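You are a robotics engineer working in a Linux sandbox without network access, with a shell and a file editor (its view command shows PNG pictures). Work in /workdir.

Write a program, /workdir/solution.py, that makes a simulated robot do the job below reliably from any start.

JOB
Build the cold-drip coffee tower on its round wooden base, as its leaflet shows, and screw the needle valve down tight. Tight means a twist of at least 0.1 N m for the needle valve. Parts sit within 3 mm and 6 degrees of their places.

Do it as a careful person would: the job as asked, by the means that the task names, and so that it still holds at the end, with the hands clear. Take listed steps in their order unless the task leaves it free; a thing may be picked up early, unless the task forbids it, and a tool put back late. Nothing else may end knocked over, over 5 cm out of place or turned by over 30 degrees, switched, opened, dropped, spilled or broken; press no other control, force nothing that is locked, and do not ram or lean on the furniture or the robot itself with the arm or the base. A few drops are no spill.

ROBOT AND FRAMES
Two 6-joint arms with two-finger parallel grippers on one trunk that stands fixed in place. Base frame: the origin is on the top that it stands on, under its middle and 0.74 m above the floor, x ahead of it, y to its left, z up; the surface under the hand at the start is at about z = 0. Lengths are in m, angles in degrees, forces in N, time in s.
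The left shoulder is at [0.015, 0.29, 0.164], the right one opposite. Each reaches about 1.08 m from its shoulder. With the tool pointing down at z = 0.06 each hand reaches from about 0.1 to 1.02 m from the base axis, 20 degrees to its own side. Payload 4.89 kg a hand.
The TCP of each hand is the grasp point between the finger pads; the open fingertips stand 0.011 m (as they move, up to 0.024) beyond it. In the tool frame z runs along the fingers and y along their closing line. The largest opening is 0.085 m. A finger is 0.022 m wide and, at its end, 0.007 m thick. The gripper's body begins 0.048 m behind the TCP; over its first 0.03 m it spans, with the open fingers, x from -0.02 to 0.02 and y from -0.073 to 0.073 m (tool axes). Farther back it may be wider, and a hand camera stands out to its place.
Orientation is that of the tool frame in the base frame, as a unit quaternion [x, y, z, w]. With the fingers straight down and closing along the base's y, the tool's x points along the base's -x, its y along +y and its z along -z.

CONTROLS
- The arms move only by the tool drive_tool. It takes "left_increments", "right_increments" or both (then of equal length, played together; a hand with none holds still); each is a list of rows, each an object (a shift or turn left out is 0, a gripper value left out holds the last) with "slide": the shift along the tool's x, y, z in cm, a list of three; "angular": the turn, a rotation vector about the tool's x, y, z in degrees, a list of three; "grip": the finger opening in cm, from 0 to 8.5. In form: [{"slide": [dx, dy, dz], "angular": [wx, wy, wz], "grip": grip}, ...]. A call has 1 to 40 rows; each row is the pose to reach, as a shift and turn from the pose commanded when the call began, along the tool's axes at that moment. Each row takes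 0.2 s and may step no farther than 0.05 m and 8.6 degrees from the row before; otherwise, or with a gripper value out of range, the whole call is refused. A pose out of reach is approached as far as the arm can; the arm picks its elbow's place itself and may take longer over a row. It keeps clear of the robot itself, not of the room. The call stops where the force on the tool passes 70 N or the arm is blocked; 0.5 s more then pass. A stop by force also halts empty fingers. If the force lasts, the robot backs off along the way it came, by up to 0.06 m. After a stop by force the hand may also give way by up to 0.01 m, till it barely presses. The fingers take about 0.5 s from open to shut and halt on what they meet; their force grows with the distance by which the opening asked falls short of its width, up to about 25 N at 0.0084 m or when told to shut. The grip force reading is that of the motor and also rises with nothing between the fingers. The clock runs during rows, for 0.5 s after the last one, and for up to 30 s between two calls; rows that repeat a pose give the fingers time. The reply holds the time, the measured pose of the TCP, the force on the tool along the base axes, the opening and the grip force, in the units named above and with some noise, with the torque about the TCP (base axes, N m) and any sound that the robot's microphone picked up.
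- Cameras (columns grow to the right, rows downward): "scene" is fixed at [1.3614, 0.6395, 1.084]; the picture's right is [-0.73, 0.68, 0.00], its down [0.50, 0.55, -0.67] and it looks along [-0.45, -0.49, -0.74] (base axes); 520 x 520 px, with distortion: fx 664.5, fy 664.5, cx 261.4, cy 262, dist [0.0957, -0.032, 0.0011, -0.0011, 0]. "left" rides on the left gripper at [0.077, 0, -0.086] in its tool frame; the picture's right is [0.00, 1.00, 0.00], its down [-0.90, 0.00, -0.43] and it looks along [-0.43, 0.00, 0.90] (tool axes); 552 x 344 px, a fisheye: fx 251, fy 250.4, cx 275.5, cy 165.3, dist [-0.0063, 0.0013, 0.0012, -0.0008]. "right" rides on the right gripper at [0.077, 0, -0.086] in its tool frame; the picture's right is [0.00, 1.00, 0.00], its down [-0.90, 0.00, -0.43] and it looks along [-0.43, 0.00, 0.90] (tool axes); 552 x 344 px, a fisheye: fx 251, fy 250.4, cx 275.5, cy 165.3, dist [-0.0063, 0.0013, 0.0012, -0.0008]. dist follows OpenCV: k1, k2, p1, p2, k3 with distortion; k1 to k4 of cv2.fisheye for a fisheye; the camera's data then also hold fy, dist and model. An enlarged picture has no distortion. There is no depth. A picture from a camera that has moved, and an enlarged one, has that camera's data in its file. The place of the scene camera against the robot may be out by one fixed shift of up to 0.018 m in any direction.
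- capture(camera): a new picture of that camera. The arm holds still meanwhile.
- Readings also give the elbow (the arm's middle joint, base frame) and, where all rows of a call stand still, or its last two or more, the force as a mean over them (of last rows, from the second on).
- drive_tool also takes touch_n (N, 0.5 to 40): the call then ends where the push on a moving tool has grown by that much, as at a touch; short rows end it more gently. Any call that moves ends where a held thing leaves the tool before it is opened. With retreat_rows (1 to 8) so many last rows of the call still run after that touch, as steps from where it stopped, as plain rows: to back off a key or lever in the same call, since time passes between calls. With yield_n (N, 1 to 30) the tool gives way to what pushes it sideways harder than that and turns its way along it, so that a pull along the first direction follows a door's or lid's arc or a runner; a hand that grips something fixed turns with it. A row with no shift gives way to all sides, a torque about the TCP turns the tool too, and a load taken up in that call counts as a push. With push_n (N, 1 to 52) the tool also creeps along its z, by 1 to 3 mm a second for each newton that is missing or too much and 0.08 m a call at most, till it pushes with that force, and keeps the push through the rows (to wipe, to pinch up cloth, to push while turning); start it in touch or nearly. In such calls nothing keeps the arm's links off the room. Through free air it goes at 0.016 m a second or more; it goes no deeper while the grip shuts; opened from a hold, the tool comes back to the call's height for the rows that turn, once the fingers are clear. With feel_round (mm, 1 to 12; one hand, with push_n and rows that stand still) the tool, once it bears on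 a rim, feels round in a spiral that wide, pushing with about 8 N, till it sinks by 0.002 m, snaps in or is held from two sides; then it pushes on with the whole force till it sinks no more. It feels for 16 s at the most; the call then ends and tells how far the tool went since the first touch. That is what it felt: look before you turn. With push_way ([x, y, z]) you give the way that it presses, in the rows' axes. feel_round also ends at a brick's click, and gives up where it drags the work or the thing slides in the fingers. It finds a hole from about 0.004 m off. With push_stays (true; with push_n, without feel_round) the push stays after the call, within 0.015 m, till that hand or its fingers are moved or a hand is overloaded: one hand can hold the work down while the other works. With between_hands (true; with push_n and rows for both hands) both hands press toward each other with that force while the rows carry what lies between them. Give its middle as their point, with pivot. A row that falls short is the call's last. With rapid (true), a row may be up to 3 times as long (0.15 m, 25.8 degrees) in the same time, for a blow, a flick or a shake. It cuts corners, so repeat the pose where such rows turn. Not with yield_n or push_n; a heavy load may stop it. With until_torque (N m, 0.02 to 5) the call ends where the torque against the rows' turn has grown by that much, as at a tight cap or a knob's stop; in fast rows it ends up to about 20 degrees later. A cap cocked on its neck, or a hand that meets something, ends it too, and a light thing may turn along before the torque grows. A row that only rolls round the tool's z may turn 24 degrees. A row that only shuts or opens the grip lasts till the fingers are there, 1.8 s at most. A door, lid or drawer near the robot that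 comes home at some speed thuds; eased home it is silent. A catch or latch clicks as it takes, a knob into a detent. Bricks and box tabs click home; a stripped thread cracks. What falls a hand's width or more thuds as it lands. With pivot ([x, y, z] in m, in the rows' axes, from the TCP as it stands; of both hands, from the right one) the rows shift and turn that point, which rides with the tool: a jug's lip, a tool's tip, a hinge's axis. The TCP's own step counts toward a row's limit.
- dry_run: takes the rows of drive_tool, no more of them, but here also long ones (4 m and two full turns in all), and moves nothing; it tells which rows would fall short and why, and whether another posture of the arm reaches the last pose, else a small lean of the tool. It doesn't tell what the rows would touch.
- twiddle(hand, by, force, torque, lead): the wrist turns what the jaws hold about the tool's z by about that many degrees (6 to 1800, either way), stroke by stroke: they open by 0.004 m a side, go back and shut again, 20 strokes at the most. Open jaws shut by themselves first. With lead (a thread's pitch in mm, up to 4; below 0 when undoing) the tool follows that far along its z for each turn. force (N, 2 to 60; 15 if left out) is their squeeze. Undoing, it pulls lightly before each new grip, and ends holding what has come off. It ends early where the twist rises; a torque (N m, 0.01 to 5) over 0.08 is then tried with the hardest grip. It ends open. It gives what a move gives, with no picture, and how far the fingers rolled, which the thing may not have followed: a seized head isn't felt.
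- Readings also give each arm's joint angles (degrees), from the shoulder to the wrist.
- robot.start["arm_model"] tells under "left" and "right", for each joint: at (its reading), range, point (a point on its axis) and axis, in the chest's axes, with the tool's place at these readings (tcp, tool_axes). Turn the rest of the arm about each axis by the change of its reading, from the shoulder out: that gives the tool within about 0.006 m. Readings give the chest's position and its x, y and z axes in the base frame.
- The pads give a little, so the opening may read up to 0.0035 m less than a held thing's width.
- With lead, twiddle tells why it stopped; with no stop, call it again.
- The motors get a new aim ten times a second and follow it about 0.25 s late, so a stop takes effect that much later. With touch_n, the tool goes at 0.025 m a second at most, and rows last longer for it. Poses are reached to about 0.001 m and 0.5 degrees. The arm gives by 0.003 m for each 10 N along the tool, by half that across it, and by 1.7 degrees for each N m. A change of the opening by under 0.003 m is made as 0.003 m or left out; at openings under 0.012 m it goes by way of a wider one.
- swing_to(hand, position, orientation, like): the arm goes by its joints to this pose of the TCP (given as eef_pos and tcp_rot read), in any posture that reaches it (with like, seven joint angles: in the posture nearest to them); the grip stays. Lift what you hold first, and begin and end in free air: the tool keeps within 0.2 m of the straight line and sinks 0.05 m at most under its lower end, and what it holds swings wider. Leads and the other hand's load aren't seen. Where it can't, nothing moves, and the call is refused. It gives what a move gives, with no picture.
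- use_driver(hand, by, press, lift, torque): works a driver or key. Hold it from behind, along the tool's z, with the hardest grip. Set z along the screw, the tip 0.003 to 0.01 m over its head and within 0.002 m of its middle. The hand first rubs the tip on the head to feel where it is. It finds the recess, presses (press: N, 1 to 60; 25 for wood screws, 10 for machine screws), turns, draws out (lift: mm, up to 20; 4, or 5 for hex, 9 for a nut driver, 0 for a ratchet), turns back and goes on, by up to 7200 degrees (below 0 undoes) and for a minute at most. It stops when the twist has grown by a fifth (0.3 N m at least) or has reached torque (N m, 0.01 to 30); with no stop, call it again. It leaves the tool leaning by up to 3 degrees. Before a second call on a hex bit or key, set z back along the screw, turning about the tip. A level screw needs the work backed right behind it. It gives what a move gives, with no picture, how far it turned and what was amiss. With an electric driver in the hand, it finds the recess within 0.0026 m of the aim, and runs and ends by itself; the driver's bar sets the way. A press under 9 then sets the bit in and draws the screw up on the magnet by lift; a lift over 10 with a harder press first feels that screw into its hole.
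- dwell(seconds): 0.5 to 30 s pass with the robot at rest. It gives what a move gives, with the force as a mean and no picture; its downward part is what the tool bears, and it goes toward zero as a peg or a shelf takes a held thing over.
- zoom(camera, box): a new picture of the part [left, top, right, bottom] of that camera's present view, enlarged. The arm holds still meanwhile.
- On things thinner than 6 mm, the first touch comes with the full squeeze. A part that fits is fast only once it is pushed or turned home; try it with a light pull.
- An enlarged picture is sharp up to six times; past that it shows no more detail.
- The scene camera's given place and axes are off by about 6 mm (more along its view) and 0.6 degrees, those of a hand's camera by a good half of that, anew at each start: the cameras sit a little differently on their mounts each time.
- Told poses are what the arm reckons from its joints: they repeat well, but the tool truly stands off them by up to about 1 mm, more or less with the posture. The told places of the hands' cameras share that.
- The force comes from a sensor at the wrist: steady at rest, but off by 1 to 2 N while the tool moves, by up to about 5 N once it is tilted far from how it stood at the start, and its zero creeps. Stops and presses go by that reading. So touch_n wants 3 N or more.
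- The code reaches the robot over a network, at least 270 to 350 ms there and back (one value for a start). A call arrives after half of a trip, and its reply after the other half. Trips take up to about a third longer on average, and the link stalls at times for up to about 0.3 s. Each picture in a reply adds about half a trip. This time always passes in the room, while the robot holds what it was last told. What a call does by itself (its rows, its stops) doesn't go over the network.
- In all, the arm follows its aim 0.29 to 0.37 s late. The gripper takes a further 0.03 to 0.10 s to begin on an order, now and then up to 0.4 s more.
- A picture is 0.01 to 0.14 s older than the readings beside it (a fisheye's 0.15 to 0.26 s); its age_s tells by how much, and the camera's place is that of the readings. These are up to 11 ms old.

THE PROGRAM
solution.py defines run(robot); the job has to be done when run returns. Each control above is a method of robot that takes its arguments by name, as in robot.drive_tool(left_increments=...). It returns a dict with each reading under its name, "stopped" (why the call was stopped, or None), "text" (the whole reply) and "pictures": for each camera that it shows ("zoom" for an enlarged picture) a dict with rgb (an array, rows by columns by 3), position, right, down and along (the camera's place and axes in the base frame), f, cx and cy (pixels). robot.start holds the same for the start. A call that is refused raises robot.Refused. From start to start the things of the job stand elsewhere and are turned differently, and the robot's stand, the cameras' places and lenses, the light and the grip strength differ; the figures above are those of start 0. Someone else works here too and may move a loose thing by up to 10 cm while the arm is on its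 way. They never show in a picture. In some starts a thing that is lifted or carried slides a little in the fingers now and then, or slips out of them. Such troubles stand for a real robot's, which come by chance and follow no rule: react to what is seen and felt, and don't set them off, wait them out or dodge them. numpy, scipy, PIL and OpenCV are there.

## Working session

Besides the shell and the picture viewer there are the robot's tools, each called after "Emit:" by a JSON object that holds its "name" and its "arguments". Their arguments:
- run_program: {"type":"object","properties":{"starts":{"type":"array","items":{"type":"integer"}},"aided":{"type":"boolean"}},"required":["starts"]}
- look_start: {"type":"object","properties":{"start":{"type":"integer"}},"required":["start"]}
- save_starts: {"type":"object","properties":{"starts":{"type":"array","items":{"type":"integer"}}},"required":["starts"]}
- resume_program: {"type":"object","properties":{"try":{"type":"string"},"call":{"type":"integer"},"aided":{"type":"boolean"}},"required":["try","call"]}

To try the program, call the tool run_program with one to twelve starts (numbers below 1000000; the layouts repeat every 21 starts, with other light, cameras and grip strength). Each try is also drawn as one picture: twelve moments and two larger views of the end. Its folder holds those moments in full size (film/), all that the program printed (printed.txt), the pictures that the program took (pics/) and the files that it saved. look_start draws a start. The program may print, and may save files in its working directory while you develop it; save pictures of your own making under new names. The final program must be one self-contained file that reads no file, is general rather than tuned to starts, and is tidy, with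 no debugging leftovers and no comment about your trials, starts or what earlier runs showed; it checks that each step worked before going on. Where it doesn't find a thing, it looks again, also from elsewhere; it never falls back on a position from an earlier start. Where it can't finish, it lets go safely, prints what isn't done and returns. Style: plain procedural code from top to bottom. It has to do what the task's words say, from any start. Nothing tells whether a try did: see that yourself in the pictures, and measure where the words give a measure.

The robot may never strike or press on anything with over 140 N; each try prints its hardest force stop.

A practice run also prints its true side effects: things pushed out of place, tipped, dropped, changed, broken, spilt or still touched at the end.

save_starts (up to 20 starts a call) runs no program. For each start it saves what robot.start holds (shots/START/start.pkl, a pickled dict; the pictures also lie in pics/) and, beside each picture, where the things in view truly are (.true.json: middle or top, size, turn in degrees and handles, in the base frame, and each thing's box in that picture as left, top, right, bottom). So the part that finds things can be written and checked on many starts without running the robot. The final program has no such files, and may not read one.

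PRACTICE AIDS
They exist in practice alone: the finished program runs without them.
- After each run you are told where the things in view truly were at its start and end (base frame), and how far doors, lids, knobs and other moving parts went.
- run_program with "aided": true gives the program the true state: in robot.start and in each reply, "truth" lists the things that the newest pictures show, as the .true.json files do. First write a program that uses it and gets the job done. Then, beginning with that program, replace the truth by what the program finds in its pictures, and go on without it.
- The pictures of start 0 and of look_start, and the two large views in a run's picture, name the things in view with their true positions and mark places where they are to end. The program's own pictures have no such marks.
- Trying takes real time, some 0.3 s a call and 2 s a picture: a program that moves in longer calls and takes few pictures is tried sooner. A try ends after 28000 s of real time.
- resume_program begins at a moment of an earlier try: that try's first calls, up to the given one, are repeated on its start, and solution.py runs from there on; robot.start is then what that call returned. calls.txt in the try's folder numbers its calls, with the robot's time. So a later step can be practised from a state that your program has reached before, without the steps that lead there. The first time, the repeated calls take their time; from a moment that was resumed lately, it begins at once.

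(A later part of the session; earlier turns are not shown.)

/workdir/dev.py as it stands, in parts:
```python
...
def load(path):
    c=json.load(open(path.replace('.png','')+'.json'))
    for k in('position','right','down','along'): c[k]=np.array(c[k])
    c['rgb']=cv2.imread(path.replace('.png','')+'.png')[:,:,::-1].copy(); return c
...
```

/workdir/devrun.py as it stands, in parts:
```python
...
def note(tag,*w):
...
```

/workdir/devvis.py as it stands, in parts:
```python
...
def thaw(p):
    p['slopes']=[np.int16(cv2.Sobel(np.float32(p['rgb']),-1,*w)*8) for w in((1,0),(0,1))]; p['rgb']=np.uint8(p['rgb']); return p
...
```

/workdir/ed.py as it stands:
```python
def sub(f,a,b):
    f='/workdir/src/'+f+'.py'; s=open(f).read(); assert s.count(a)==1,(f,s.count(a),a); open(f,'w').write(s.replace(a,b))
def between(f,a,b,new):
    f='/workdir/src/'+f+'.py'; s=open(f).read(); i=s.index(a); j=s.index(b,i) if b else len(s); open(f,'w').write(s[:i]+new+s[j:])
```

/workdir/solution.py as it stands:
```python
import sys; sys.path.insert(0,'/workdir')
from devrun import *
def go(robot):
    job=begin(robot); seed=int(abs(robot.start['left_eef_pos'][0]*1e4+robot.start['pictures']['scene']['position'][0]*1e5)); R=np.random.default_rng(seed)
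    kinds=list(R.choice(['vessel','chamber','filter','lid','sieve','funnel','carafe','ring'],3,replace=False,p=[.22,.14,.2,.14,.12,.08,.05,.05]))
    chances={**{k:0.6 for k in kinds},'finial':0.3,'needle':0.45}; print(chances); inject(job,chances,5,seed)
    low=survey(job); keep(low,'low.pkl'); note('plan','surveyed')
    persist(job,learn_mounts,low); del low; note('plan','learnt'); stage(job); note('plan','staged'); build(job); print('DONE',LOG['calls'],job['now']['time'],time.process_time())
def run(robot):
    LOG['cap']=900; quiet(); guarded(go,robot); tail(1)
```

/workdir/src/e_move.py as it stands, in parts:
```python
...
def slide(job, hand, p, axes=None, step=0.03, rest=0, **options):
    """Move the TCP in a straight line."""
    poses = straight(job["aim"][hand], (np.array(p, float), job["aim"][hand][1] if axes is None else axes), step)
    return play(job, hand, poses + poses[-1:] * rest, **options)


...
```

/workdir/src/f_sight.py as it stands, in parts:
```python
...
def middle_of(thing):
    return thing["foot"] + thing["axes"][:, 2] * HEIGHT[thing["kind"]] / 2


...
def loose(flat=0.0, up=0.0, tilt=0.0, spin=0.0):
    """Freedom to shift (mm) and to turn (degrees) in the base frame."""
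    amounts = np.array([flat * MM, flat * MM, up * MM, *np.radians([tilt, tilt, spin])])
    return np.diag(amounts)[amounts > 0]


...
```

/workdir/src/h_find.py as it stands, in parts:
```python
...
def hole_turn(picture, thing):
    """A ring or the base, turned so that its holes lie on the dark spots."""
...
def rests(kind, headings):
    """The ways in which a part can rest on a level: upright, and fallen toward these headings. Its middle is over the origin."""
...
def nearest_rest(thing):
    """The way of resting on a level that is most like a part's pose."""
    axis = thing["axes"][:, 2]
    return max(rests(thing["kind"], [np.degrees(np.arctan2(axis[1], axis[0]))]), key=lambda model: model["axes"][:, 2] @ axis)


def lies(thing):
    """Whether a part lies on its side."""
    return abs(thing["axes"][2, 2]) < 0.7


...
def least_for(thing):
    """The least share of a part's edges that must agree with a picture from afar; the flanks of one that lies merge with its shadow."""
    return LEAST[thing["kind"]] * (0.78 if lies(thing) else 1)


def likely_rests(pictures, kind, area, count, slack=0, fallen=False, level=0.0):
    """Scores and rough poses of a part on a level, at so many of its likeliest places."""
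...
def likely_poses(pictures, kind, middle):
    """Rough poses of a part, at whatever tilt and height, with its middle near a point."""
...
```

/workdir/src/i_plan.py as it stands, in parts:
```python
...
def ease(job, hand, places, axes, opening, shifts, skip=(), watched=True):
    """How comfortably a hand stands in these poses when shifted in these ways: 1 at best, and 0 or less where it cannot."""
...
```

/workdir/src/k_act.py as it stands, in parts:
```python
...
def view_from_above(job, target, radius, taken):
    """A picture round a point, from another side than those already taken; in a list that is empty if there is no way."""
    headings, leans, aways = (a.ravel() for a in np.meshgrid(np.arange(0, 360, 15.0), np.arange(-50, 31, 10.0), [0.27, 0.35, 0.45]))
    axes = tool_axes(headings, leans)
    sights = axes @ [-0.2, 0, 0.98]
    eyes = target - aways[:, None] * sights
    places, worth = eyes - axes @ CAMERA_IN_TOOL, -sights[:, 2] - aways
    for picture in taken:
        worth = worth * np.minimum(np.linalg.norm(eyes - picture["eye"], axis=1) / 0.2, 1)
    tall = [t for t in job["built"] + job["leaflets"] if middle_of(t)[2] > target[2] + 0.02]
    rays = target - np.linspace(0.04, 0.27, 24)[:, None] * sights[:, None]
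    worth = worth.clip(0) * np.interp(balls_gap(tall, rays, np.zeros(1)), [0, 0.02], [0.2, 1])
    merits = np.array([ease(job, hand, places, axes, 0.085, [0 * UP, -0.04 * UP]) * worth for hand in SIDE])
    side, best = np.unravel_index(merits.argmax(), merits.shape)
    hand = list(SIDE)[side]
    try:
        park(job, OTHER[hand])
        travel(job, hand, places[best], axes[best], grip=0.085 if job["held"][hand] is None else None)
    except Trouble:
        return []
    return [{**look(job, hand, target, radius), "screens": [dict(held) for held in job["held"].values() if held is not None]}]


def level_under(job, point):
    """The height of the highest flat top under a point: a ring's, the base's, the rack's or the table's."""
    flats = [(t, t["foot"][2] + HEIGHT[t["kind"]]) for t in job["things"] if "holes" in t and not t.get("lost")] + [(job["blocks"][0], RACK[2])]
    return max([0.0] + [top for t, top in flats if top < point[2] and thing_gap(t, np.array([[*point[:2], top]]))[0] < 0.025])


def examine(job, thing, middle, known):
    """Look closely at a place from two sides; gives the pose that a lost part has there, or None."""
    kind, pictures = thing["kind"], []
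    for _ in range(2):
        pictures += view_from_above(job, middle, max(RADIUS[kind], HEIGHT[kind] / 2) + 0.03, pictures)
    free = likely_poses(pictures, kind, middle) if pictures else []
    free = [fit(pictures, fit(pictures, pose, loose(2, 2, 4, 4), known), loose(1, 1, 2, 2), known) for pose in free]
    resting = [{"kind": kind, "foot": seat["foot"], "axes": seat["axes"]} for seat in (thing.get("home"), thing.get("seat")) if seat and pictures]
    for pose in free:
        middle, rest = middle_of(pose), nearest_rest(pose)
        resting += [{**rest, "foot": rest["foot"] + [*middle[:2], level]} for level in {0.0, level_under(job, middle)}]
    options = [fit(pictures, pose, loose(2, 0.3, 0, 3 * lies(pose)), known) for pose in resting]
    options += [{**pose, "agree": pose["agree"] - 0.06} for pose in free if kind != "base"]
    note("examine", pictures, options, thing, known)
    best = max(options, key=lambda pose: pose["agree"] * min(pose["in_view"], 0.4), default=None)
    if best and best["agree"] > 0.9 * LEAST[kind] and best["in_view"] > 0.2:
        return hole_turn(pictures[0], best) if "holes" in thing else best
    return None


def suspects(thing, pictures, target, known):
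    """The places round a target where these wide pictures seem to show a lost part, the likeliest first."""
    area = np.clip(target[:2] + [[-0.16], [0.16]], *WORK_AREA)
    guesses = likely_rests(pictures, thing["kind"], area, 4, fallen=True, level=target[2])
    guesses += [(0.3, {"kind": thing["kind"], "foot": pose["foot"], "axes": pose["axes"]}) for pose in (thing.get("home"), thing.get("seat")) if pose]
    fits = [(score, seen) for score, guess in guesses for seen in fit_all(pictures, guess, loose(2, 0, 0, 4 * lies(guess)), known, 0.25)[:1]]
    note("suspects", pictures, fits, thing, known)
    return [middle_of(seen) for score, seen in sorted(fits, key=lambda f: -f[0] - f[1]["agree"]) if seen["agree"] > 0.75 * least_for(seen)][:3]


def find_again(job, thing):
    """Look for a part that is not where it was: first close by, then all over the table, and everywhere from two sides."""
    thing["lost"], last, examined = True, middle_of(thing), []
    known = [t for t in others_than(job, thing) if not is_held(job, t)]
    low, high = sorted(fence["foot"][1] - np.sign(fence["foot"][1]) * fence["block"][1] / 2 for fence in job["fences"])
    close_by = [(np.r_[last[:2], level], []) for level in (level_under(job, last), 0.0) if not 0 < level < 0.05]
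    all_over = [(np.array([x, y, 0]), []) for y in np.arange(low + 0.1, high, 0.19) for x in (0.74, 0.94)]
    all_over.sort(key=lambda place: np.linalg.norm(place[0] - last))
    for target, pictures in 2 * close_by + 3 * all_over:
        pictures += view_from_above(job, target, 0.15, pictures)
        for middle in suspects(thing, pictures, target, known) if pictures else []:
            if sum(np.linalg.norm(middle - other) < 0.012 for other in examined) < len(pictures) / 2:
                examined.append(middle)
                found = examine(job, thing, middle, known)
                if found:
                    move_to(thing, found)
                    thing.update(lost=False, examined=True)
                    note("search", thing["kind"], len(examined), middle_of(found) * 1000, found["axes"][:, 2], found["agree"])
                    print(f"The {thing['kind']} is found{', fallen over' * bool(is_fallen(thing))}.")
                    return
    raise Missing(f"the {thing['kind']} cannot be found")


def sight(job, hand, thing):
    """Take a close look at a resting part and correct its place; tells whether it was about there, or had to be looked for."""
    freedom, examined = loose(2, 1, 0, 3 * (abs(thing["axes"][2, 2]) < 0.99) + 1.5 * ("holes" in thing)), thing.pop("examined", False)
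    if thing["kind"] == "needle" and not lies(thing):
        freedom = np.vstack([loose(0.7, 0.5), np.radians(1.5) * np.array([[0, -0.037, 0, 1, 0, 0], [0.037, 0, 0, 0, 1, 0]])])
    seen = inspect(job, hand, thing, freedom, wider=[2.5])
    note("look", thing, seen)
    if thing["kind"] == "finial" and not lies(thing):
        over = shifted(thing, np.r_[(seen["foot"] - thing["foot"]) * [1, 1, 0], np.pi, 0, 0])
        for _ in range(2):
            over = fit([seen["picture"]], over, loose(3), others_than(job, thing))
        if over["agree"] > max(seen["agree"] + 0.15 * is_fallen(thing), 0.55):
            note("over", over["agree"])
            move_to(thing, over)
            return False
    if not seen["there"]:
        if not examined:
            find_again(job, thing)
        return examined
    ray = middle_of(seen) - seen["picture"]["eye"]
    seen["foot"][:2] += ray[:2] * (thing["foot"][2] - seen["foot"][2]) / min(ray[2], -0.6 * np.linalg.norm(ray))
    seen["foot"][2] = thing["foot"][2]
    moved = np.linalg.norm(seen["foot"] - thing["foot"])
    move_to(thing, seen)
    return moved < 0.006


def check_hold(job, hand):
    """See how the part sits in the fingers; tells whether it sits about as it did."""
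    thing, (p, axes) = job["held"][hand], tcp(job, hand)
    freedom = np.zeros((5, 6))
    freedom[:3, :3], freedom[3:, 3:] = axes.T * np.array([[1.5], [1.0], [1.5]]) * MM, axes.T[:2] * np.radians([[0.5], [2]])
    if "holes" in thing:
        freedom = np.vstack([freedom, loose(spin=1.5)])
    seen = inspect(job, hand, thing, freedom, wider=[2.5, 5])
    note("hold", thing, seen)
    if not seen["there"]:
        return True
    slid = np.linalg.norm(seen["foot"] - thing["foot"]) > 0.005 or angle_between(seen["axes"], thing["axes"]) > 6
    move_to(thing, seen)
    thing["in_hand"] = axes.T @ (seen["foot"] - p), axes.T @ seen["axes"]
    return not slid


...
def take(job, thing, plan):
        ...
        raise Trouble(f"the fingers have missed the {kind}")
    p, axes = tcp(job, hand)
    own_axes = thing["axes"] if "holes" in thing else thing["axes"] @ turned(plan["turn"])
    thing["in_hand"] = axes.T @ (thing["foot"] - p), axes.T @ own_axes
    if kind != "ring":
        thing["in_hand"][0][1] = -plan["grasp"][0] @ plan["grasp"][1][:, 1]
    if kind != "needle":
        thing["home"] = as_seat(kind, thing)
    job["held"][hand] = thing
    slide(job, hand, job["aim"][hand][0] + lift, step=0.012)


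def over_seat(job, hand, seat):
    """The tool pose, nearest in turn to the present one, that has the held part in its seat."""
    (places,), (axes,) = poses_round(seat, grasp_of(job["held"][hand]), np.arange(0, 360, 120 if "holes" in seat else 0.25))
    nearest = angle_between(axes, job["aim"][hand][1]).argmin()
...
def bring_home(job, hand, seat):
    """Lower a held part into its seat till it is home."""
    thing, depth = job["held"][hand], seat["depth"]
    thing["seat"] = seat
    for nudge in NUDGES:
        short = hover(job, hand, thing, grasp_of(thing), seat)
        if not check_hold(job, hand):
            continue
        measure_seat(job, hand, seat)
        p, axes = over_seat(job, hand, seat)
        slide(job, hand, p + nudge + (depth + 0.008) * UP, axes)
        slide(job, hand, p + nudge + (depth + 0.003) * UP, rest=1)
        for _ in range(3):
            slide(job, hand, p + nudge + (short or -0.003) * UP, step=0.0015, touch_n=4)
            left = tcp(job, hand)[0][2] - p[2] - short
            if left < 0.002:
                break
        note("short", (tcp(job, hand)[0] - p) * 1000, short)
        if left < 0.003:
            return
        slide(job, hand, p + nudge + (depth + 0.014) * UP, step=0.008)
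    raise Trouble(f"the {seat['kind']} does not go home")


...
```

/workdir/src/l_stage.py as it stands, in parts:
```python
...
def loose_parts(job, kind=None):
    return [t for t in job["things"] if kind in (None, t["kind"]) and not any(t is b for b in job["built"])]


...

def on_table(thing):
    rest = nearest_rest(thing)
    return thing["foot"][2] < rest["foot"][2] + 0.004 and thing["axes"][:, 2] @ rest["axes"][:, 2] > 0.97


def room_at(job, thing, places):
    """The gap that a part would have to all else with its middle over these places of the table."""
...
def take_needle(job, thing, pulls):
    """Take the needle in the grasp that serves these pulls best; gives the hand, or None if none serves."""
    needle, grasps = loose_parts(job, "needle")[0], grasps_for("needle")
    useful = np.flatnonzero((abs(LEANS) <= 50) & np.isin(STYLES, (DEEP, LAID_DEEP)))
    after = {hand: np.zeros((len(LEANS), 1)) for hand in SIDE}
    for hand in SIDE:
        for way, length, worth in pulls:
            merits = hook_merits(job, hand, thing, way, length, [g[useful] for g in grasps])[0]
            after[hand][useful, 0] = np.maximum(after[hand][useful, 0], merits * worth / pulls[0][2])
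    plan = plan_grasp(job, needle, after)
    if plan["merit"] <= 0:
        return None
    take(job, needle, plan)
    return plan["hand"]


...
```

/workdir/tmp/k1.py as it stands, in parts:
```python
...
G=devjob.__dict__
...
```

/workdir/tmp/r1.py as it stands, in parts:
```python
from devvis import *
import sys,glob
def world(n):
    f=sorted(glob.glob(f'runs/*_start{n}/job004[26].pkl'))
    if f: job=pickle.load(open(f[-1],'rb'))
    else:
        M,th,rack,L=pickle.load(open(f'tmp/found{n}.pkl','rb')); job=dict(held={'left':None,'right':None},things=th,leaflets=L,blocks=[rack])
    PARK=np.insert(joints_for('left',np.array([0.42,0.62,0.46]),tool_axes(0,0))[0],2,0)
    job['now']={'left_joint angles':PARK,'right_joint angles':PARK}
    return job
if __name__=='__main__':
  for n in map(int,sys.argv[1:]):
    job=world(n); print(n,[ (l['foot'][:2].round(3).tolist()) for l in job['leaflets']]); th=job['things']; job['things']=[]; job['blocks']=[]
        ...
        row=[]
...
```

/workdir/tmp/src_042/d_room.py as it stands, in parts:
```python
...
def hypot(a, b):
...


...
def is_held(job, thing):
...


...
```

View /workdir/tmp/m.png

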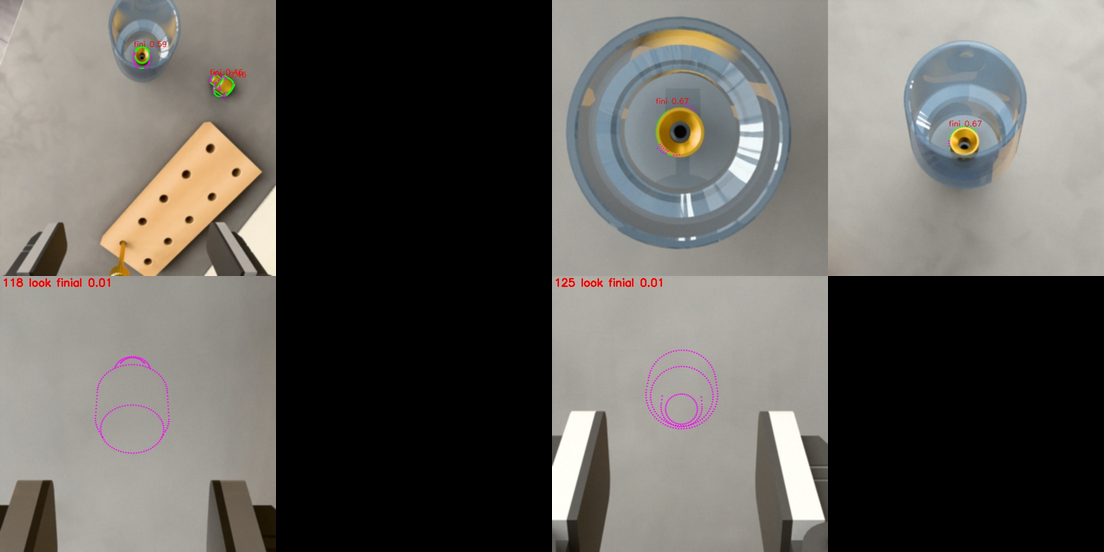

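```bash
cd /workdir && cat ed.py | head -20
python3 - <<'E'
from ed import *
sub('k_act','''    for picture in taken:
        worth = worth * np.minimum(np.linalg.norm(eyes - picture["eye"], axis=1) / 0.2, 1)
''','''    for picture in taken:
        before = (target - picture["eye"]) / np.linalg.norm(target - picture["eye"])
        worth = worth * np.clip(np.linalg.norm(sights - before, axis=1) / 0.5, 0.05, 1)
''')
sub('k_act','''    merits = np.array([ease(job, hand, places, axes, 0.085, [0 * UP, -0.04 * UP]) * worth for hand in SIDE])
''','''    # Two views from one hand agree better than one from each.
    merits = np.array([ease(job, hand, places, axes, 0.085, [0 * UP, -0.04 * UP]) * worth * (0.5 if taken and taken[0]["hand"] != hand else 1)
                       for hand in SIDE])
''')
between('k_act','def examine(job','def suspects(','''def sunk(pose):
    """How deep a pose reaches into the table."""
    radii, heights = np.array(PROFILES[pose["kind"]]).T * MM
    return max(-pose["foot"][2] - (heights * pose["axes"][2, 2] - radii * np.hypot(*pose["axes"][:2, 2])).min(), 0)


def is_taken(job, pose):
    """Whether a pose lies just where another part is known to be, which can look much like it."""
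    rivals = [t for t in job["things"] if not t.get("lost") and not is_held(job, t) and (t["kind"] == pose["kind"] or on_table(t))]
    offsets = [(middle_of(pose) - middle_of(t), RADIUS[t["kind"]], HEIGHT[t["kind"]]) for t in rivals]
    return any(np.hypot(*off[:2]) < min(0.6 * radius, 0.015) and abs(off[2]) < 0.45 * height for off, radius, height in offsets)


def examine(job, thing, middle, known):
    """Look closely at a place from two sides; gives the pose that a lost part has there, or None."""
    kind, pictures = thing["kind"], []
    for _ in range(2):
        pictures += view_from_above(job, middle, max(RADIUS[kind], HEIGHT[kind] / 2) + 0.03, pictures)
    free = likely_poses(pictures, kind, middle) if pictures else []
    free = [fit(pictures, fit(pictures, pose, loose(2, 2, 4, 4), known), loose(1, 1, 2, 2), known) for pose in free]
    resting = [{"kind": kind, "foot": seat["foot"], "axes": seat["axes"]} for seat in (thing.get("home"), thing.get("seat")) if seat and pictures]
    for pose in free:
        middle, ways = middle_of(pose), [nearest_rest(pose)] if lies(pose) else [way for way in rests(kind, [0]) if not lies(way)]
        resting += [{**way, "foot": way["foot"] + [*middle[:2], level]} for way in ways for level in {0.0, level_under(job, middle)}]
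    options = [fit(pictures, pose, loose(2, 0.3, 0, 3 * lies(pose)), known) for pose in resting]
    options += [{**pose, "foot": pose["foot"] + sunk(pose) * UP, "agree": pose["agree"] - 0.06} for pose in free if kind != "base" and sunk(pose) < 0.004]
    options = [pose for pose in options if not is_taken(job, pose)]
    note("examine", pictures, options, thing, known)
    best = max(options, key=lambda pose: pose["agree"] * min(pose["in_view"], 0.4), default=None)
    if best and best["agree"] > 0.9 * LEAST[kind] and best["in_view"] > 0.2:
        return hole_turn(pictures[0], best) if "holes" in thing else best
    return None


''')
sub('k_act','''def suspects(thing, pictures, target, known):''','''def suspects(job, thing, pictures, target, known):''')
sub('k_act','''likely_rests(pictures, thing["kind"], area, 4, fallen=True''','''likely_rests(pictures, thing["kind"], area, 5, fallen=True''')
sub('k_act','''    return [middle_of(seen) for score, seen in sorted(fits, key=lambda f: -f[0] - f[1]["agree"]) if seen["agree"] > 0.75 * least_for(seen)][:3]''',
'''    fits = [seen for score, seen in sorted(fits, key=lambda f: -f[0] - f[1]["agree"]) if not is_taken(job, seen)]
    return [middle_of(seen) for seen in fits if seen["agree"] > 0.75 * least_for(seen)][:3]''')
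sub('k_act','in suspects(thing, pictures','in suspects(job, thing, pictures')
sub('k_act','''    if not seen["there"]:
        if not examined:
            find_again(job, thing)
        return examined
''','''    if not seen["there"]:
        if examined and (seen["agree"] > 0.15 or seen["in_view"] < 0.3):
            return True
        find_again(job, thing)
        return False
''')
sub('k_act','''def check_hold(job, hand):''','''def swing(before, after):
    """The smallest turn that takes one direction to another."""
    return Rotation.align_vectors(after, before)[0].as_matrix()


def check_hold(job, hand):''')
sub('k_act','''    slid = np.linalg.norm(seen["foot"] - thing["foot"]) > 0.005''','''    if "holes" not in thing:
        seen["axes"] = swing(thing["axes"][:, 2], seen["axes"][:, 2]) @ thing["axes"]
    slid = np.linalg.norm(seen["foot"] - thing["foot"]) > 0.005''')
sub('k_act','''    job["held"][hand] = thing
    slide(job, hand, job["aim"][hand][0] + lift, step=0.012)
''','''    job["held"][hand] = thing
    if kind == "needle" and np.linalg.norm(thing["foot"] - thing["home"]["foot"]) < 0.008 and not lies(thing):
        # A needle that leans in its hole would jam there and take the rack along.
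        pivot, turn = thing["foot"] + 0.008 * thing["axes"][:, 2], swing(thing["axes"][:, 2], UP)
        slide(job, hand, pivot + turn @ (job["aim"][hand][0] - pivot), turn @ job["aim"][hand][1], step=0.003)
    slide(job, hand, job["aim"][hand][0] + lift, step=0.012)
''')
sub('k_act','''        for _ in range(3):
            slide(job, hand, p + nudge + (short or -0.003) * UP, step=0.0015, touch_n=4)''','''        for touch in (4, 6, 9) if seat["kind"] in ("post", "finial") else (4, 4, 4):
            slide(job, hand, p + nudge + (short or -0.003) * UP, step=0.0015, touch_n=touch)''')
sub('n_build','''    if plan["merit"] <= 0:
        raise Trouble''','''    if plan["merit"] <= 0:
        thing["lost"] = loose_parts(job, "needle")[0]["lost"] = True
        raise Trouble''')
# move on_table to h_find
sub('l_stage','''def on_table(thing):
    rest = nearest_rest(thing)
    return thing["foot"][2] < rest["foot"][2] + 0.004 and thing["axes"][:, 2] @ rest["axes"][:, 2] > 0.97


''','')
sub('h_find','''def lies(thing):''','''def on_table(thing):
    rest = nearest_rest(thing)
    return thing["foot"][2] < rest["foot"][2] + 0.004 and thing["axes"][:, 2] @ rest["axes"][:, 2] > 0.97


def lies(thing):''')
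E
cat src/m_screw.py | head -100
```

```text
def sub(f,a,b):
    f='/workdir/src/'+f+'.py'; s=open(f).read(); assert s.count(a)==1,(f,s.count(a),a); open(f,'w').write(s.replace(a,b))
def between(f,a,b,new):
    f='/workdir/src/'+f+'.py'; s=open(f).read(); i=s.index(a); j=s.index(b,i) if b else len(s); open(f,'w').write(s[:i]+new+s[j:])

# ---------------------------------------------------------------- the needle valve

HOLD_OPENING, HEAD_OPENING = 0.073, 0.031
# The twist that stops a stroke and the twist that counts as tight (N m); the thread's pitch, and its length in degrees.
STALL, TIGHT, PITCH, THREAD = 0.15, 0.13, 0.0008, 1080


def plan_screwing(job, vessel, needle):
    """How one hand can hold the vessel while the other makes the longest clockwise stroke on the needle's head."""
    turns, best = np.arange(360, 0, -5.0), {"worth": 0.0}
    sideways, upright = (abs(LEANS) >= 60) & (STYLES <= SHALLOW), (abs(LEANS) <= 50) & (STYLES == SHALLOW)
    holds = [a.reshape(-1, *a.shape[2:]) for a in poses_round(vessel, [g[sideways] for g in grasps_for("vessel")], turns[::2])]
    grasps = [g[upright] for g in grasps_for("needle")]
    places, axes = poses_round(needle, grasps, turns)
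    for holder, turner in OTHER.items():
        firm = ease(job, holder, *holds, HOLD_OPENING, [0 * UP, 0.025 * UP, 0.05 * UP], [vessel], watched=False)
        easy = ease(job, turner, places, axes, HEAD_OPENING, [0 * UP, 0.02 * UP], [needle], watched=False) > 0.25
        if not easy.any():
            continue
        turning = [body_of(turner, joints_for(turner, places[easy] + rise * UP, axes[easy]), gripper_balls(HEAD_OPENING)) for rise in (0, 0.02)]
        for k in np.flatnonzero(firm > 0.15):
            free, holding = easy.copy(), body_of(holder, joints_for(holder, holds[0][k], holds[1][k]), gripper_balls(0.059))
            free[easy] = np.minimum(*(gap_between(body, holding) for body in turning)) > 2 * ARMS_APART
            lengths = np.cumprod([np.roll(free, -step, 1) for step in range(25)], 0).sum(0)
            worth = (lengths - 3) * (1 - abs(LEANS[upright, None]) / 120) * min(firm[k], 0.7)
            grasp, first = np.unravel_index(worth.argmax(), worth.shape)
            if worth.max() > best["worth"]:
                best = {"worth": worth.max(), "holder": holder, "hold": (holds[0][k], holds[1][k]), "hand": turner,
                        "grasp": [g[grasp] for g in grasps], "turns": turns[first] - 5 * np.arange(lengths[grasp, first])}
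    return best


def close_on(job, hand, mark, pose, rise, opening):
    """Come down from above on the tower with open fingers, after a look at one of its parts as a mark."""
    travel(job, hand, pose[0] + rise * UP, pose[1], grip=opening)
    seen = inspect(job, hand, mark, loose(1.5, 1), mark["foot"] + 0.8 * HEIGHT[mark["kind"]] * UP)
    note("top", mark, seen)
    off = 0.7 * seen["there"] * (seen["foot"] - mark["foot"]) * [1, 1, 0]
    mark["foot"], p = mark["foot"] + off, pose[0] + off
    if slide(job, hand, p, pose[1], step=0.005, touch_n=5)["stopped"] and tcp(job, hand)[0][2] > p[2] + 0.002:
        raise Trouble(f"the fingers met something near the {mark['kind']}")


def stroke(job, hand, poses, **options):
    """Pinch the needle's head, turn it through these poses with a light push, open and turn back.
    Tells how far it turned (degrees), whether the twist stopped it, and the twist at its end."""
    play(job, hand, poses[:1], grip=0)
    if abs(job["now"][hand + "_grip_width"] - GRIPS["needle"][0] * MM) > 0.004:
        raise Trouble("the fingers have missed the needle's head")
    reply = play(job, hand, [(p - 0.001 * UP, axes) for p, axes in poses], **options)
    offs = angle_between(np.array([axes for _, axes in poses]), tcp(job, hand)[1])
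    unloaded = [set_grip(job, hand, HEAD_OPENING), play(job, hand, poses[offs.argmin()::-1])]
    twist = reply[hand + "_moment"][2] - np.mean([readings[hand + "_moment"][2] for readings in unloaded])
    note("stroke", offs[0], "torque" in (reply["stopped"] or ""), twist)
    return offs[0], "torque" in (reply["stopped"] or ""), twist


def turn_till_tight(job, hand, needle, grasp, turns):
    """Make strokes, shorter and slower ones near the thread's end, till the twist stops a fresh one at once and proves to be high enough."""
    def turn_through(angles, **options):
        sunk = {**needle, "foot": needle["foot"] - PITCH * min(needle["turned"], THREAD) / 360 * UP}
        angle, stopped, twist = stroke(job, hand, [pose_on(sunk, grasp, turn) for turn in angles], **options)
        needle["turned"] += angle
        return stopped and angle < 12, twist

    needle.setdefault("turned", 0.0)
    slow, short = np.arange(turns[0], max(turns[-1], turns[0] - 30) - 1, -2.5), turns[0] - np.arange(0, 11, 2.5)
    for _ in range(80):
        stalled = turn_through(turns if needle["turned"] + turns[0] - turns[-1] < THREAD - 90 else slow, until_torque=STALL)[0]
        # A stop swings the hand back a little, so the twist is measured in short strokes that run on till the pads slip.
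        if stalled and np.mean([turn_through(short)[1] for _ in range(4)]) > TIGHT and needle["turned"] > THREAD + 45:
            return
    raise Trouble("the needle valve does not get tight")


def screw_down(job):
    """Screw the needle valve tight while the other hand keeps the tower from turning along."""
    vessel, lid, needle = job["built"][-3:]
    plan = plan_screwing(job, vessel, needle)
    note("plan", "screw", plan, plan.get("turns"))
    if not plan["worth"]:
        raise Trouble("the hands cannot get at the needle valve together")
    holder, hand = plan["holder"], plan["hand"]
    park(job, hand)
    try:
        close_on(job, holder, lid, plan["hold"], 0.05, HOLD_OPENING)
        set_grip(job, holder, 0)
        close_on(job, hand, needle, pose_on(needle, plan["grasp"], plan["turns"][0]), 0.02, HEAD_OPENING)
        turn_till_tight(job, hand, needle, plan["grasp"], plan["turns"])
    finally:
        for side, opening, rise in ((hand, HEAD_OPENING, 0.02), (holder, HOLD_OPENING, 0.05)):
            if np.linalg.norm(tcp(job, side)[0] - needle["foot"] - 0.08 * UP) < 0.06:
                set_grip(job, side, opening)
                slide(job, side, job["aim"][side][0] + rise * UP, step=0.008)
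            park(job, side)
```

```bash
cd /workdir && python3 - <<'E'
from ed import *
between('k_act','def is_taken(job','def examine(','''def is_taken(job, pose):
    """Whether a pose lies just where another part is known to be, which can look much like it."""
    rivals = [t for t in job["things"] if not t.get("lost") and not is_held(job, t)
              and (t["kind"] == pose["kind"] or pose["kind"] != "needle" and "holes" not in t and on_table(t))]
    offsets = [(middle_of(pose) - middle_of(t), RADIUS[t["kind"]], HEIGHT[t["kind"]]) for t in rivals]
    return any(np.hypot(*off[:2]) < min(0.6 * radius, 0.015) and abs(off[2]) < 0.45 * height for off, radius, height in offsets)


''')
E
cat > tmp/v2.py <<'E'
import sys; sys.path.insert(0,'/workdir')
from devvis import *
import devjob; G=devjob.__dict__
np.set_printoptions(precision=1,suppress=True,linewidth=200)
for f in '21/fit015 23/fit099 24/fit107 24/fit035 26/fit009 26/fit051 30/fit026 30/fit120 30/fit108 35/fit077'.split():
    D=pickle.load(open('/workdir/runs/045_start'+f+'.pkl','rb'))
    P=[thaw(p) for p in D['pictures']]; o=D['options'][0]; it=iter(P)
    G['view_from_above']=lambda *a:[next(it)]
    job={'things':[t for t in D['others'] if 'kind' in t],'blocks':[t for t in D['others'] if 'block' in t],'held':{'left':None,'right':None}}
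    r=examine(job,D['thing'],middle_of(o)*[1,1,0]+0.01*UP,D['others'])
    print(f,o['kind'],middle_of(o)*1000,'->',None if r is None else (middle_of(r)*1000,r['axes'][:,2],round(r['agree'],2)))
E
./py tmp/v2.py; cat tmp/k1.py | head -60
```

```text
21/fit015 needle [ 766.2 -109.3    1.5] -> (array([ 768.1, -110.3,    7.7]), array([-0.9,  0.5,  0.1]), np.float64(0.46))
23/fit099 finial [ 945.2 -228.2    2. ] -> None
24/fit107 finial [ 803.5 -158.9    1.2] -> (array([ 803.6, -158.8,    8.1]), array([-0.7,  0.7,  0. ]), np.float64(0.57))
24/fit035 funnel [774.9 -84.9  16. ] -> (array([774.9, -84.9,  18. ]), array([-0.3, -0.5,  0.8]), np.float64(0.72))
26/fit009 needle [ 755.4 -120.6   -0.5] -> (array([ 757. , -120.9,    7.3]), array([-1. ,  0.1,  0.1]), np.float64(0.5))
26/fit051 chamber [822.7 201.5  26.8] -> (array([822.7, 201.5,  28. ]), array([-0.1,  1. ,  0.2]), np.float64(0.61))
30/fit026 lid [919.3 284.6  -9.5] -> None
30/fit120 finial [ 881.9 -182.4    0.5] -> None
30/fit108 finial [ 839.  -105.9   13.7] -> None
35/fit077 ring [759.9 372.2  10. ] -> None
"""offline: kinematic fake robot, believed world = truth"""
from r1 import *
import devjob, traceback
G=devjob.__dict__
class Fake:
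    class Refused(Exception): pass
    def __init__(s):
        s.pose={h:parking(h) for h in SIDE}; s.w={h:0.085 for h in SIDE}; s.n=0; s.t=0; s.job=None; s.start=s.read()
    def read(s):
        r=dict(stopped=None,text='',time=s.t)
        for h,(p,R) in s.pose.items():
            r[h+'_eef_pos']=p; r[h+'_tcp_rot']=Rotation.from_matrix(R).as_quat(); r[h+'_grip_width']=s.w[h]; r[h+'_joint angles']=np.insert(joints_for(h,p,R)[0],2,0)
            r[h+'_contact_force']=np.zeros(3); r[h+'_moment']=np.array([0,0,0.2*(s.w[h]<0.025)])
        return r
    def drive_tool(s,**a):
        h='left' if 'left_increments' in a else 'right'; p0,R0=s.pose[h]; s.n+=1; last=(p0,R0); text=''
        for row in a[h+'_increments']:
            p=p0+R0@np.array(row['slide'])/100; R=R0@Rotation.from_rotvec(row['angular'],degrees=True).as_matrix()
            if np.linalg.norm(p-last[0])>0.05 or angle_between(R,last[1])>8.6: raise s.Refused('step')
            if np.isnan(joints_for(h,p,R)).any(): text='out of reach'; print('   !! out of reach'); break
            last=(p,R); s.t+=0.2
            if 'grip' in row:
                s.w[h]=row['grip']/100
                if row['grip']==0 and len(a[h+'_increments'])==1:
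                    t=min(s.job['things'],key=lambda t:thing_gap(t,p[None])[0]); s.w[h]=GRIPS[s.taking][0]*MM
        s.pose[h]=last; s.t+=1
        if 'until_torque' in a:
            s.strokes=getattr(s,'strokes',0)+1
            if s.strokes>2: s.pose[h]=(p0,R0); return {**s.read(),'stopped':'torque'}
        return {**s.read(),'text':text}
def fake_inspect(job,hand,thing,freedom,target=None,wider=()):
    job['robot'].n+=1
    return {**thing,'foot':thing['foot'].copy(),'there':True,'agree':1,'in_view':1,'picture':{'axes':np.eye(3),'eye':thing['foot']+UP}}
_take=G['take']
def take(job,thing,plan):
    job['robot'].taking=thing['kind']; _take(job,thing,plan)
def note(tag,*w):
    if tag in('look','hold','seat','done','short','top','stroke'): return
    if w[0]=='screw': print('   screw',round(w[1]['worth'],1)); return
    if tag=='plan' and w[0]=='take':
        if V or w[2]['merit']<0.25: print(f"   take {w[1]} {w[2]['hand']} m={w[2]['merit']:.2f} lean {w[2]['lean']}")
        return
    print('  ',tag,*[np.round(x,2) if isinstance(x,(float,np.ndarray)) else x for x in w])
G.update(fit=lambda p,t,*a:{**t,"agree":0},inspect=fake_inspect,take=take,note=note)
def full(n):
    W=world(n); rb=Fake(); job=new_job(rb); rb.job=job
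    for k in('things','leaflets','blocks'): job[k]=W[k]
    job['things']=[{k:v for k,v in t.items() if k in('kind','foot','axes','holes')} for t in job['things']]
    y=job['blocks'][0]['foot'][1]; ys=[t['foot'][1] for t in job['things']]
    job['fences']=W.get('fences') or [{"foot":np.array([0.9,e+s*0.3,0]),"axes":np.eye(3),"block":(0.6,0.6,0.2)} for s,e in((-1,min(y-0.34,min(ys)-0.1)),(1,max(y+0.72,max(ys)+0.1)))]
    nd=of(job,'needle')[0]; nd['home']={**as_seat('needle',nd),'on':[]}
    job['built']=of(job,'base'); return job
V=0
if __name__=='__main__':
    for n in map(int,sys.argv[1:]):
        job=full(n); t0=time.time(); print('L',n,'base',job['built'][0]['foot'][:2].round(3),flush=True)
        try:
            stage(job); print('   staged',round(time.time()-t0),'s',flush=True); build(job)
        except Exception: traceback.print_exc(limit=-3,file=sys.stdout)
        print('   built',len(job['built'])-1,'calls',job['robot'].n,'t',round(job['robot'].t),'cpu',round(time.time()-t0),flush=True)
```

```bash
cd /workdir && timeout 500 ./py tmp/k1.py 3 2>&1 | tail -8; cat stub.py; cp stub.py solution.py
```

```text
L 3 base [ 0.819 -0.01 ]
   plan relocate vessel 0.95 [700.  70.   0.] [0. 0. 1.]
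   plan pull lid right [1.] [210.] [0.] [-57.96  15.53]
   plan pull lid right [1.] [100.] [0.] [-2.5   4.33]
   staged 7 s
   screw 6.1
   built 19 calls 855 t 1543 cpu 35
import sys; sys.path.insert(0,'/workdir')
from devrun import *
def go(robot):
    job=begin(robot); low=survey(job); keep(low,'low.pkl'); note('plan','surveyed')
    persist(job,learn_mounts,low); del low; note('plan','learnt'); stage(job); note('plan','staged'); build(job); print('DONE',LOG['calls'],job['now']['time'],time.process_time())
def run(robot):
    quiet(); guarded(go,robot); tail(1)
```

Emit:
{"name": "run_program", "arguments": {"starts": [22,26,30,32,39,40], "aided": true}}

```text
start 22: the program ran to its end; ended at 1537 s after 665 calls; force stops 0; side effects: none; picture: runs/046_start22/film.png
truly, at the start (base frame, m): tower base middle [0.864, 0.204, 0.01], turned 102.0 degrees; tower post middle [0.791, 0.031, 0.07], turned 92.0 degrees; tower post middle [0.75, -0.096, 0.07], turned 92.0 degrees; tower post middle [0.749, -0.054, 0.07], turned 92.0 degrees; tower post middle [0.747, -0.012, 0.07], turned 92.0 degrees; tower post middle [0.745, 0.03, 0.07], turned 92.0 degrees; tower post middle [0.744, 0.072, 0.07], turned 92.0 degrees; brass finial middle [0.894, -0.127, 0.013], turned -111.0 degrees; brass finial middle [0.836, -0.028, 0.009], turned -88.0 degrees; brass finial middle [0.934, 0.064, 0.013], turned -129.0 degrees; tower ring middle [0.979, 0.467, 0.01], turned 16.0 degrees; tower ring middle [0.782, 0.545, 0.01], turned 97.0 degrees; small carafe middle [0.722, 0.373, 0.036], turned 101.0 degrees; drip funnel middle [0.934, 0.34, 0.009], turned 1.0 degrees; amber coffee chamber middle [0.83, 0.375, 0.033], turned 93.0 degrees;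 stemmed filter middle [0.861, 0.069, 0.027], turned -110.0 degrees
truly, at the end (base frame, m): tower base middle [0.864, 0.204, 0.01], turned 102.0 degrees; tower post middle [0.812, 0.193, 0.182], turned 94.0 degrees; tower post middle [0.901, 0.163, 0.067], turned 123.0 degrees; tower post middle [0.882, 0.256, 0.068], turned 94.0 degrees; tower post middle [0.811, 0.193, 0.067], turned 93.0 degrees; tower post middle [0.902, 0.163, 0.182], turned 175.0 degrees; tower post middle [0.882, 0.256, 0.182], turned 135.0 degrees; brass finial middle [0.811, 0.193, 0.254], turned -52.0 degrees; brass finial middle [0.882, 0.256, 0.254], turned -94.0 degrees; brass finial middle [0.901, 0.163, 0.254], turned -178.0 degrees; tower ring middle [0.865, 0.204, 0.24], turned -18.0 degrees; tower ring middle [0.865, 0.204, 0.125], turned 102.0 degrees; small carafe middle [0.864, 0.204, 0.052], turned 103.0 degrees; drip funnel middle [0.865, 0.204, 0.09], turned 3.0 degrees; amber coffee chamber middle [0.865, 0.204, 0.14], turned 135.0 degrees; stemmed filter middle [0.866, 0.203, 0.138], turned -108.0 degrees
DONE 664 1536.6 116.731087596

start 26: the program ran to its end; ended at 1389 s after 583 calls; force stops 0; side effects: none; picture: runs/046_start26/film.png
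truly, at the start (base frame, m): tower base middle [0.827, -0.011, 0.01], turned 88.0 degrees; tower post middle [0.733, -0.193, 0.07], turned 90.0 degrees; tower post middle [0.687, -0.319, 0.07], turned 90.0 degrees; tower post middle [0.687, -0.277, 0.07], turned 90.0 degrees; tower post middle [0.687, -0.235, 0.07], turned 90.0 degrees; tower post middle [0.687, -0.193, 0.07], turned 90.0 degrees; tower post middle [0.687, -0.151, 0.07], turned 90.0 degrees; brass finial middle [0.911, -0.318, 0.013], turned 27.0 degrees; brass finial middle [0.847, -0.307, 0.013], turned 56.0 degrees; brass finial middle [0.95, -0.344, 0.013], turned -51.0 degrees; tower ring middle [0.901, 0.35, 0.01], turned -83.0 degrees; tower ring middle [0.718, 0.3, 0.01], turned 95.0 degrees; small carafe middle [0.725, 0.138, 0.036], turned -77.0 degrees; drip funnel middle [0.851, 0.219, 0.009], turned -139.0 degrees; amber coffee chamber middle [0.837, 0.119, 0.033], turned 87.0 degrees; stemmed filter middle [0.94, -0.12, 0.027], turned -88.0 degrees
truly, at the end (base frame, m): tower base middle [0.827, -0.011, 0.01], turned 88.0 degrees; tower post middle [0.855, 0.035, 0.182], turned 109.0 degrees; tower post middle [0.852, -0.06, 0.068], turned 138.0 degrees; tower post middle [0.772, -0.01, 0.068], turned 108.0 degrees; tower post middle [0.852, -0.059, 0.182], turned -159.0 degrees; tower post middle [0.771, -0.01, 0.182], turned 140.0 degrees; tower post middle [0.855, 0.035, 0.068], turned 129.0 degrees; brass finial middle [0.852, -0.06, 0.254], turned 18.0 degrees; brass finial middle [0.855, 0.035, 0.254], turned 171.0 degrees; brass finial middle [0.771, -0.01, 0.254], turned -42.0 degrees; tower ring middle [0.826, -0.012, 0.125], turned -152.0 degrees; tower ring middle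 [0.826, -0.011, 0.24], turned -31.0 degrees; small carafe middle [0.826, -0.012, 0.052], turned -9.0 degrees; drip funnel middle [0.826, -0.012, 0.09], turned -71.0 degrees; amber coffee chamber middle [0.827, -0.011, 0.14], turned 165.0 degrees; stemmed filter middle [0.827, -0.012, 0.138], turned -86.0 degrees
DONE 580 1388.3 100.900106698

start 30: the program ran to its end; ended at 1411 s after 597 calls; force stops 0; side effects: none; picture: runs/046_start30/film.png
truly, at the start (base frame, m): tower base middle [0.76, 0.188, 0.01], turned 5.0 degrees; tower post middle [0.776, -0.013, 0.07], turned 80.0 degrees; tower post middle [0.71, -0.13, 0.07], turned 80.0 degrees; tower post middle [0.717, -0.088, 0.07], turned 80.0 degrees; tower post middle [0.724, -0.047, 0.07], turned 80.0 degrees; tower post middle [0.731, -0.005, 0.07], turned 80.0 degrees; tower post middle [0.738, 0.036, 0.07], turned 80.0 degrees; brass finial middle [0.846, -0.026, 0.013], turned 52.0 degrees; brass finial middle [0.84, -0.105, 0.013], turned -131.0 degrees; brass finial middle [0.726, -0.207, 0.013], turned 73.0 degrees; tower ring middle [0.901, 0.556, 0.01], turned 177.0 degrees; tower ring middle [0.73, 0.475, 0.01], turned 90.0 degrees; small carafe middle [0.736, 0.323, 0.036], turned 99.0 degrees; drip funnel middle [0.92, 0.285, 0.009], turned 10.0 degrees; amber coffee chamber middle [0.889, 0.404, 0.033], turned -39.0 degrees; stemmed filter middle [0.881, 0.188, 0.027], turned 92.0 degrees
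truly, at the end (base frame, m): tower base middle [0.76, 0.188, 0.01], turned 6.0 degrees; tower post middle [0.716, 0.156, 0.182], turned 76.0 degrees; tower post middle [0.81, 0.165, 0.068], turned 81.0 degrees; tower post middle [0.755, 0.242, 0.068], turned 76.0 degrees; tower post middle [0.716, 0.156, 0.067], turned 74.0 degrees; tower post middle [0.811, 0.164, 0.182], turned 76.0 degrees; tower post middle [0.756, 0.242, 0.182], turned 76.0 degrees; brass finial middle [0.756, 0.242, 0.254], turned 26.0 degrees; brass finial middle [0.716, 0.156, 0.254], turned -146.0 degrees; brass finial middle [0.81, 0.164, 0.254], turned -48.0 degrees; tower ring middle [0.761, 0.187, 0.24], turned 125.0 degrees; tower ring middle [0.761, 0.187, 0.125], turned 125.0 degrees; small carafe middle [0.759, 0.188, 0.052], turned 104.0 degrees; drip funnel middle [0.76, 0.188, 0.09], turned 5.0 degrees; amber coffee chamber middle [0.76, 0.187, 0.14], turned -43.0 degrees; stemmed filter middle [0.76, 0.186, 0.138], turned -164.0 degrees
DONE 595 1410.9 114.753672142

start 32: the program ran to its end; ended at 1600 s after 686 calls; force stops 0; side effects: none; picture: runs/046_start32/film.png
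truly, at the start (base frame, m): tower base middle [0.961, 0.014, 0.01], turned -174.0 degrees; tower post middle [0.734, -0.186, 0.07], turned 89.0 degrees; tower post middle [0.685, -0.312, 0.07], turned 89.0 degrees; tower post middle [0.686, -0.27, 0.07], turned 89.0 degrees; tower post middle [0.687, -0.228, 0.07], turned 89.0 degrees; tower post middle [0.688, -0.186, 0.07], turned 89.0 degrees; tower post middle [0.689, -0.144, 0.07], turned 89.0 degrees; brass finial middle [0.978, -0.189, 0.013], turned 40.0 degrees; brass finial middle [0.795, -0.032, 0.013], turned 98.0 degrees; brass finial middle [0.779, 0.001, 0.013], turned 110.0 degrees; tower ring middle [0.905, 0.393, 0.01], turned -174.0 degrees; tower ring middle [0.736, 0.341, 0.01], turned -174.0 degrees; small carafe middle [0.729, 0.164, 0.036], turned 37.0 degrees; drip funnel middle [0.94, 0.138, 0.009], turned 174.0 degrees; amber coffee chamber middle [0.823, 0.067, 0.033], turned -6.0 degrees; stemmed filter middle [0.924, -0.137, 0.027], turned 101.0 degrees
truly, at the end (base frame, m): tower base middle [0.95, 0.014, 0.01], turned -169.0 degrees; tower post middle [0.899, 0.032, 0.182], turned 150.0 degrees; tower post middle [0.961, -0.04, 0.067], turned -129.0 degrees; tower post middle [0.961, -0.04, 0.182], turned -46.0 degrees; tower post middle [0.992, 0.05, 0.068], turned 160.0 degrees; tower post middle [0.993, 0.049, 0.182], turned 149.0 degrees; tower post middle [0.898, 0.032, 0.068], turned 160.0 degrees; brass finial middle [0.899, 0.032, 0.254], turned -150.0 degrees; brass finial middle [0.961, -0.04, 0.254], turned 145.0 degrees; brass finial middle [0.992, 0.049, 0.254], turned 179.0 degrees; tower ring middle [0.95, 0.014, 0.24], turned 71.0 degrees; tower ring middle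 [0.95, 0.014, 0.125], turned 71.0 degrees; small carafe middle [0.952, 0.013, 0.052], turned 45.0 degrees; drip funnel middle [0.953, 0.013, 0.09], turned 175.0 degrees; amber coffee chamber middle [0.951, 0.013, 0.14], turned 35.0 degrees; stemmed filter middle [0.95, 0.013, 0.138], turned 61.0 degrees
DONE 683 1600.1 205.690280912

start 39: the program ran to its end; ended at 1387 s after 651 calls; force stops 0; side effects: none; picture: runs/046_start39/film.png
truly, at the start (base frame, m): tower base middle [0.87, 0.14, 0.01], turned 90.0 degrees; tower post middle [0.785, -0.041, 0.07], turned 87.0 degrees; tower post middle [0.733, -0.164, 0.07], turned 87.0 degrees; tower post middle [0.735, -0.122, 0.07], turned 87.0 degrees; tower post middle [0.737, -0.08, 0.07], turned 87.0 degrees; tower post middle [0.739, -0.038, 0.07], turned 87.0 degrees; tower post middle [0.741, 0.004, 0.07], turned 87.0 degrees; brass finial middle [0.839, -0.027, 0.013], turned 10.0 degrees; brass finial middle [0.859, -0.157, 0.013], turned -133.0 degrees; brass finial middle [0.771, 0.075, 0.013], turned -118.0 degrees; tower ring middle [1.005, 0.467, 0.01], turned -72.0 degrees; tower ring middle [0.804, 0.534, 0.01], turned 6.0 degrees; small carafe middle [0.771, 0.314, 0.036], turned 132.0 degrees; drip funnel middle [1.048, 0.125, 0.009], turned 3.0 degrees; amber coffee chamber middle [0.951, 0.286, 0.033], turned -37.0 degrees; stemmed filter middle [0.911, -0.043, 0.027], turned 86.0 degrees
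truly, at the end (base frame, m): tower base middle [0.87, 0.14, 0.01], turned 90.0 degrees; tower post middle [0.897, 0.093, 0.182], turned 157.0 degrees; tower post middle [0.815, 0.141, 0.182], turned 88.0 degrees; tower post middle [0.898, 0.188, 0.068], turned 107.0 degrees; tower post middle [0.897, 0.093, 0.068], turned 136.0 degrees; tower post middle [0.815, 0.14, 0.068], turned 86.0 degrees; tower post middle [0.898, 0.188, 0.182], turned 167.0 degrees; brass finial middle [0.897, 0.093, 0.254], turned -176.0 degrees; brass finial middle [0.815, 0.141, 0.254], turned -180.0 degrees; brass finial middle [0.898, 0.188, 0.254], turned -39.0 degrees; tower ring middle [0.87, 0.141, 0.24], turned -30.0 degrees; tower ring middle [0.87, 0.14, 0.125], turned -30.0 degrees; small carafe middle [0.87, 0.139, 0.052], turned 132.0 degrees; drip funnel middle [0.871, 0.139, 0.09], turned 21.0 degrees; amber coffee chamber middle [0.87, 0.14, 0.14], turned -37.0 degrees; stemmed filter middle [0.871, 0.141, 0.138], turned 85.0 degrees
DONE 651 1386.6 90.596012452

start 40: the program ran to its end; ended at 1641 s after 729 calls; force stops 0; side effects: none; picture: runs/046_start40/film.png
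truly, at the start (base frame, m): tower base middle [0.866, 0.125, 0.01], turned 87.0 degrees; tower post middle [0.783, -0.043, 0.07], turned 90.0 degrees; tower post middle [0.737, -0.169, 0.07], turned 90.0 degrees; tower post middle [0.737, -0.127, 0.07], turned 90.0 degrees; tower post middle [0.737, -0.085, 0.07], turned 90.0 degrees; tower post middle [0.737, -0.043, 0.07], turned 90.0 degrees; tower post middle [0.737, -0.001, 0.07], turned 90.0 degrees; brass finial middle [0.751, 0.049, 0.013], turned -160.0 degrees; brass finial middle [0.792, -0.244, 0.009], turned -155.0 degrees; brass finial middle [0.886, -0.232, 0.013], turned -120.0 degrees; tower ring middle [0.961, 0.457, 0.01], turned -178.0 degrees; tower ring middle [0.793, 0.45, 0.01], turned 171.0 degrees; small carafe middle [0.756, 0.309, 0.036], turned 93.0 degrees; drip funnel middle [1.002, 0.143, 0.009], turned 86.0 degrees; amber coffee chamber middle [0.979, 0.288, 0.033], turned 151.0 degrees; stemmed filter middle [0.984, 0.066, 0.027], turned 35.0 degrees
truly, at the end (base frame, m): tower base middle [0.865, 0.126, 0.01], turned 86.0 degrees; tower post middle [0.811, 0.13, 0.182], turned 74.0 degrees; tower post middle [0.889, 0.078, 0.182], turned 145.0 degrees; tower post middle [0.896, 0.172, 0.067], turned 95.0 degrees; tower post middle [0.89, 0.077, 0.068], turned 146.0 degrees; tower post middle [0.811, 0.13, 0.068], turned 85.0 degrees; tower post middle [0.895, 0.173, 0.182], turned 176.0 degrees; brass finial middle [0.895, 0.173, 0.254], turned -112.0 degrees; brass finial middle [0.81, 0.131, 0.254], turned -149.0 degrees; brass finial middle [0.89, 0.078, 0.254], turned -74.0 degrees; tower ring middle [0.865, 0.127, 0.24], turned 86.0 degrees; tower ring middle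 [0.865, 0.127, 0.125], turned 86.0 degrees; small carafe middle [0.866, 0.125, 0.052], turned 99.0 degrees; drip funnel middle [0.867, 0.126, 0.09], turned 86.0 degrees; amber coffee chamber middle [0.866, 0.126, 0.14], turned 136.0 degrees; stemmed filter middle [0.866, 0.126, 0.138], turned 32.0 degrees
DONE 729 1640.9 151.033384463
```

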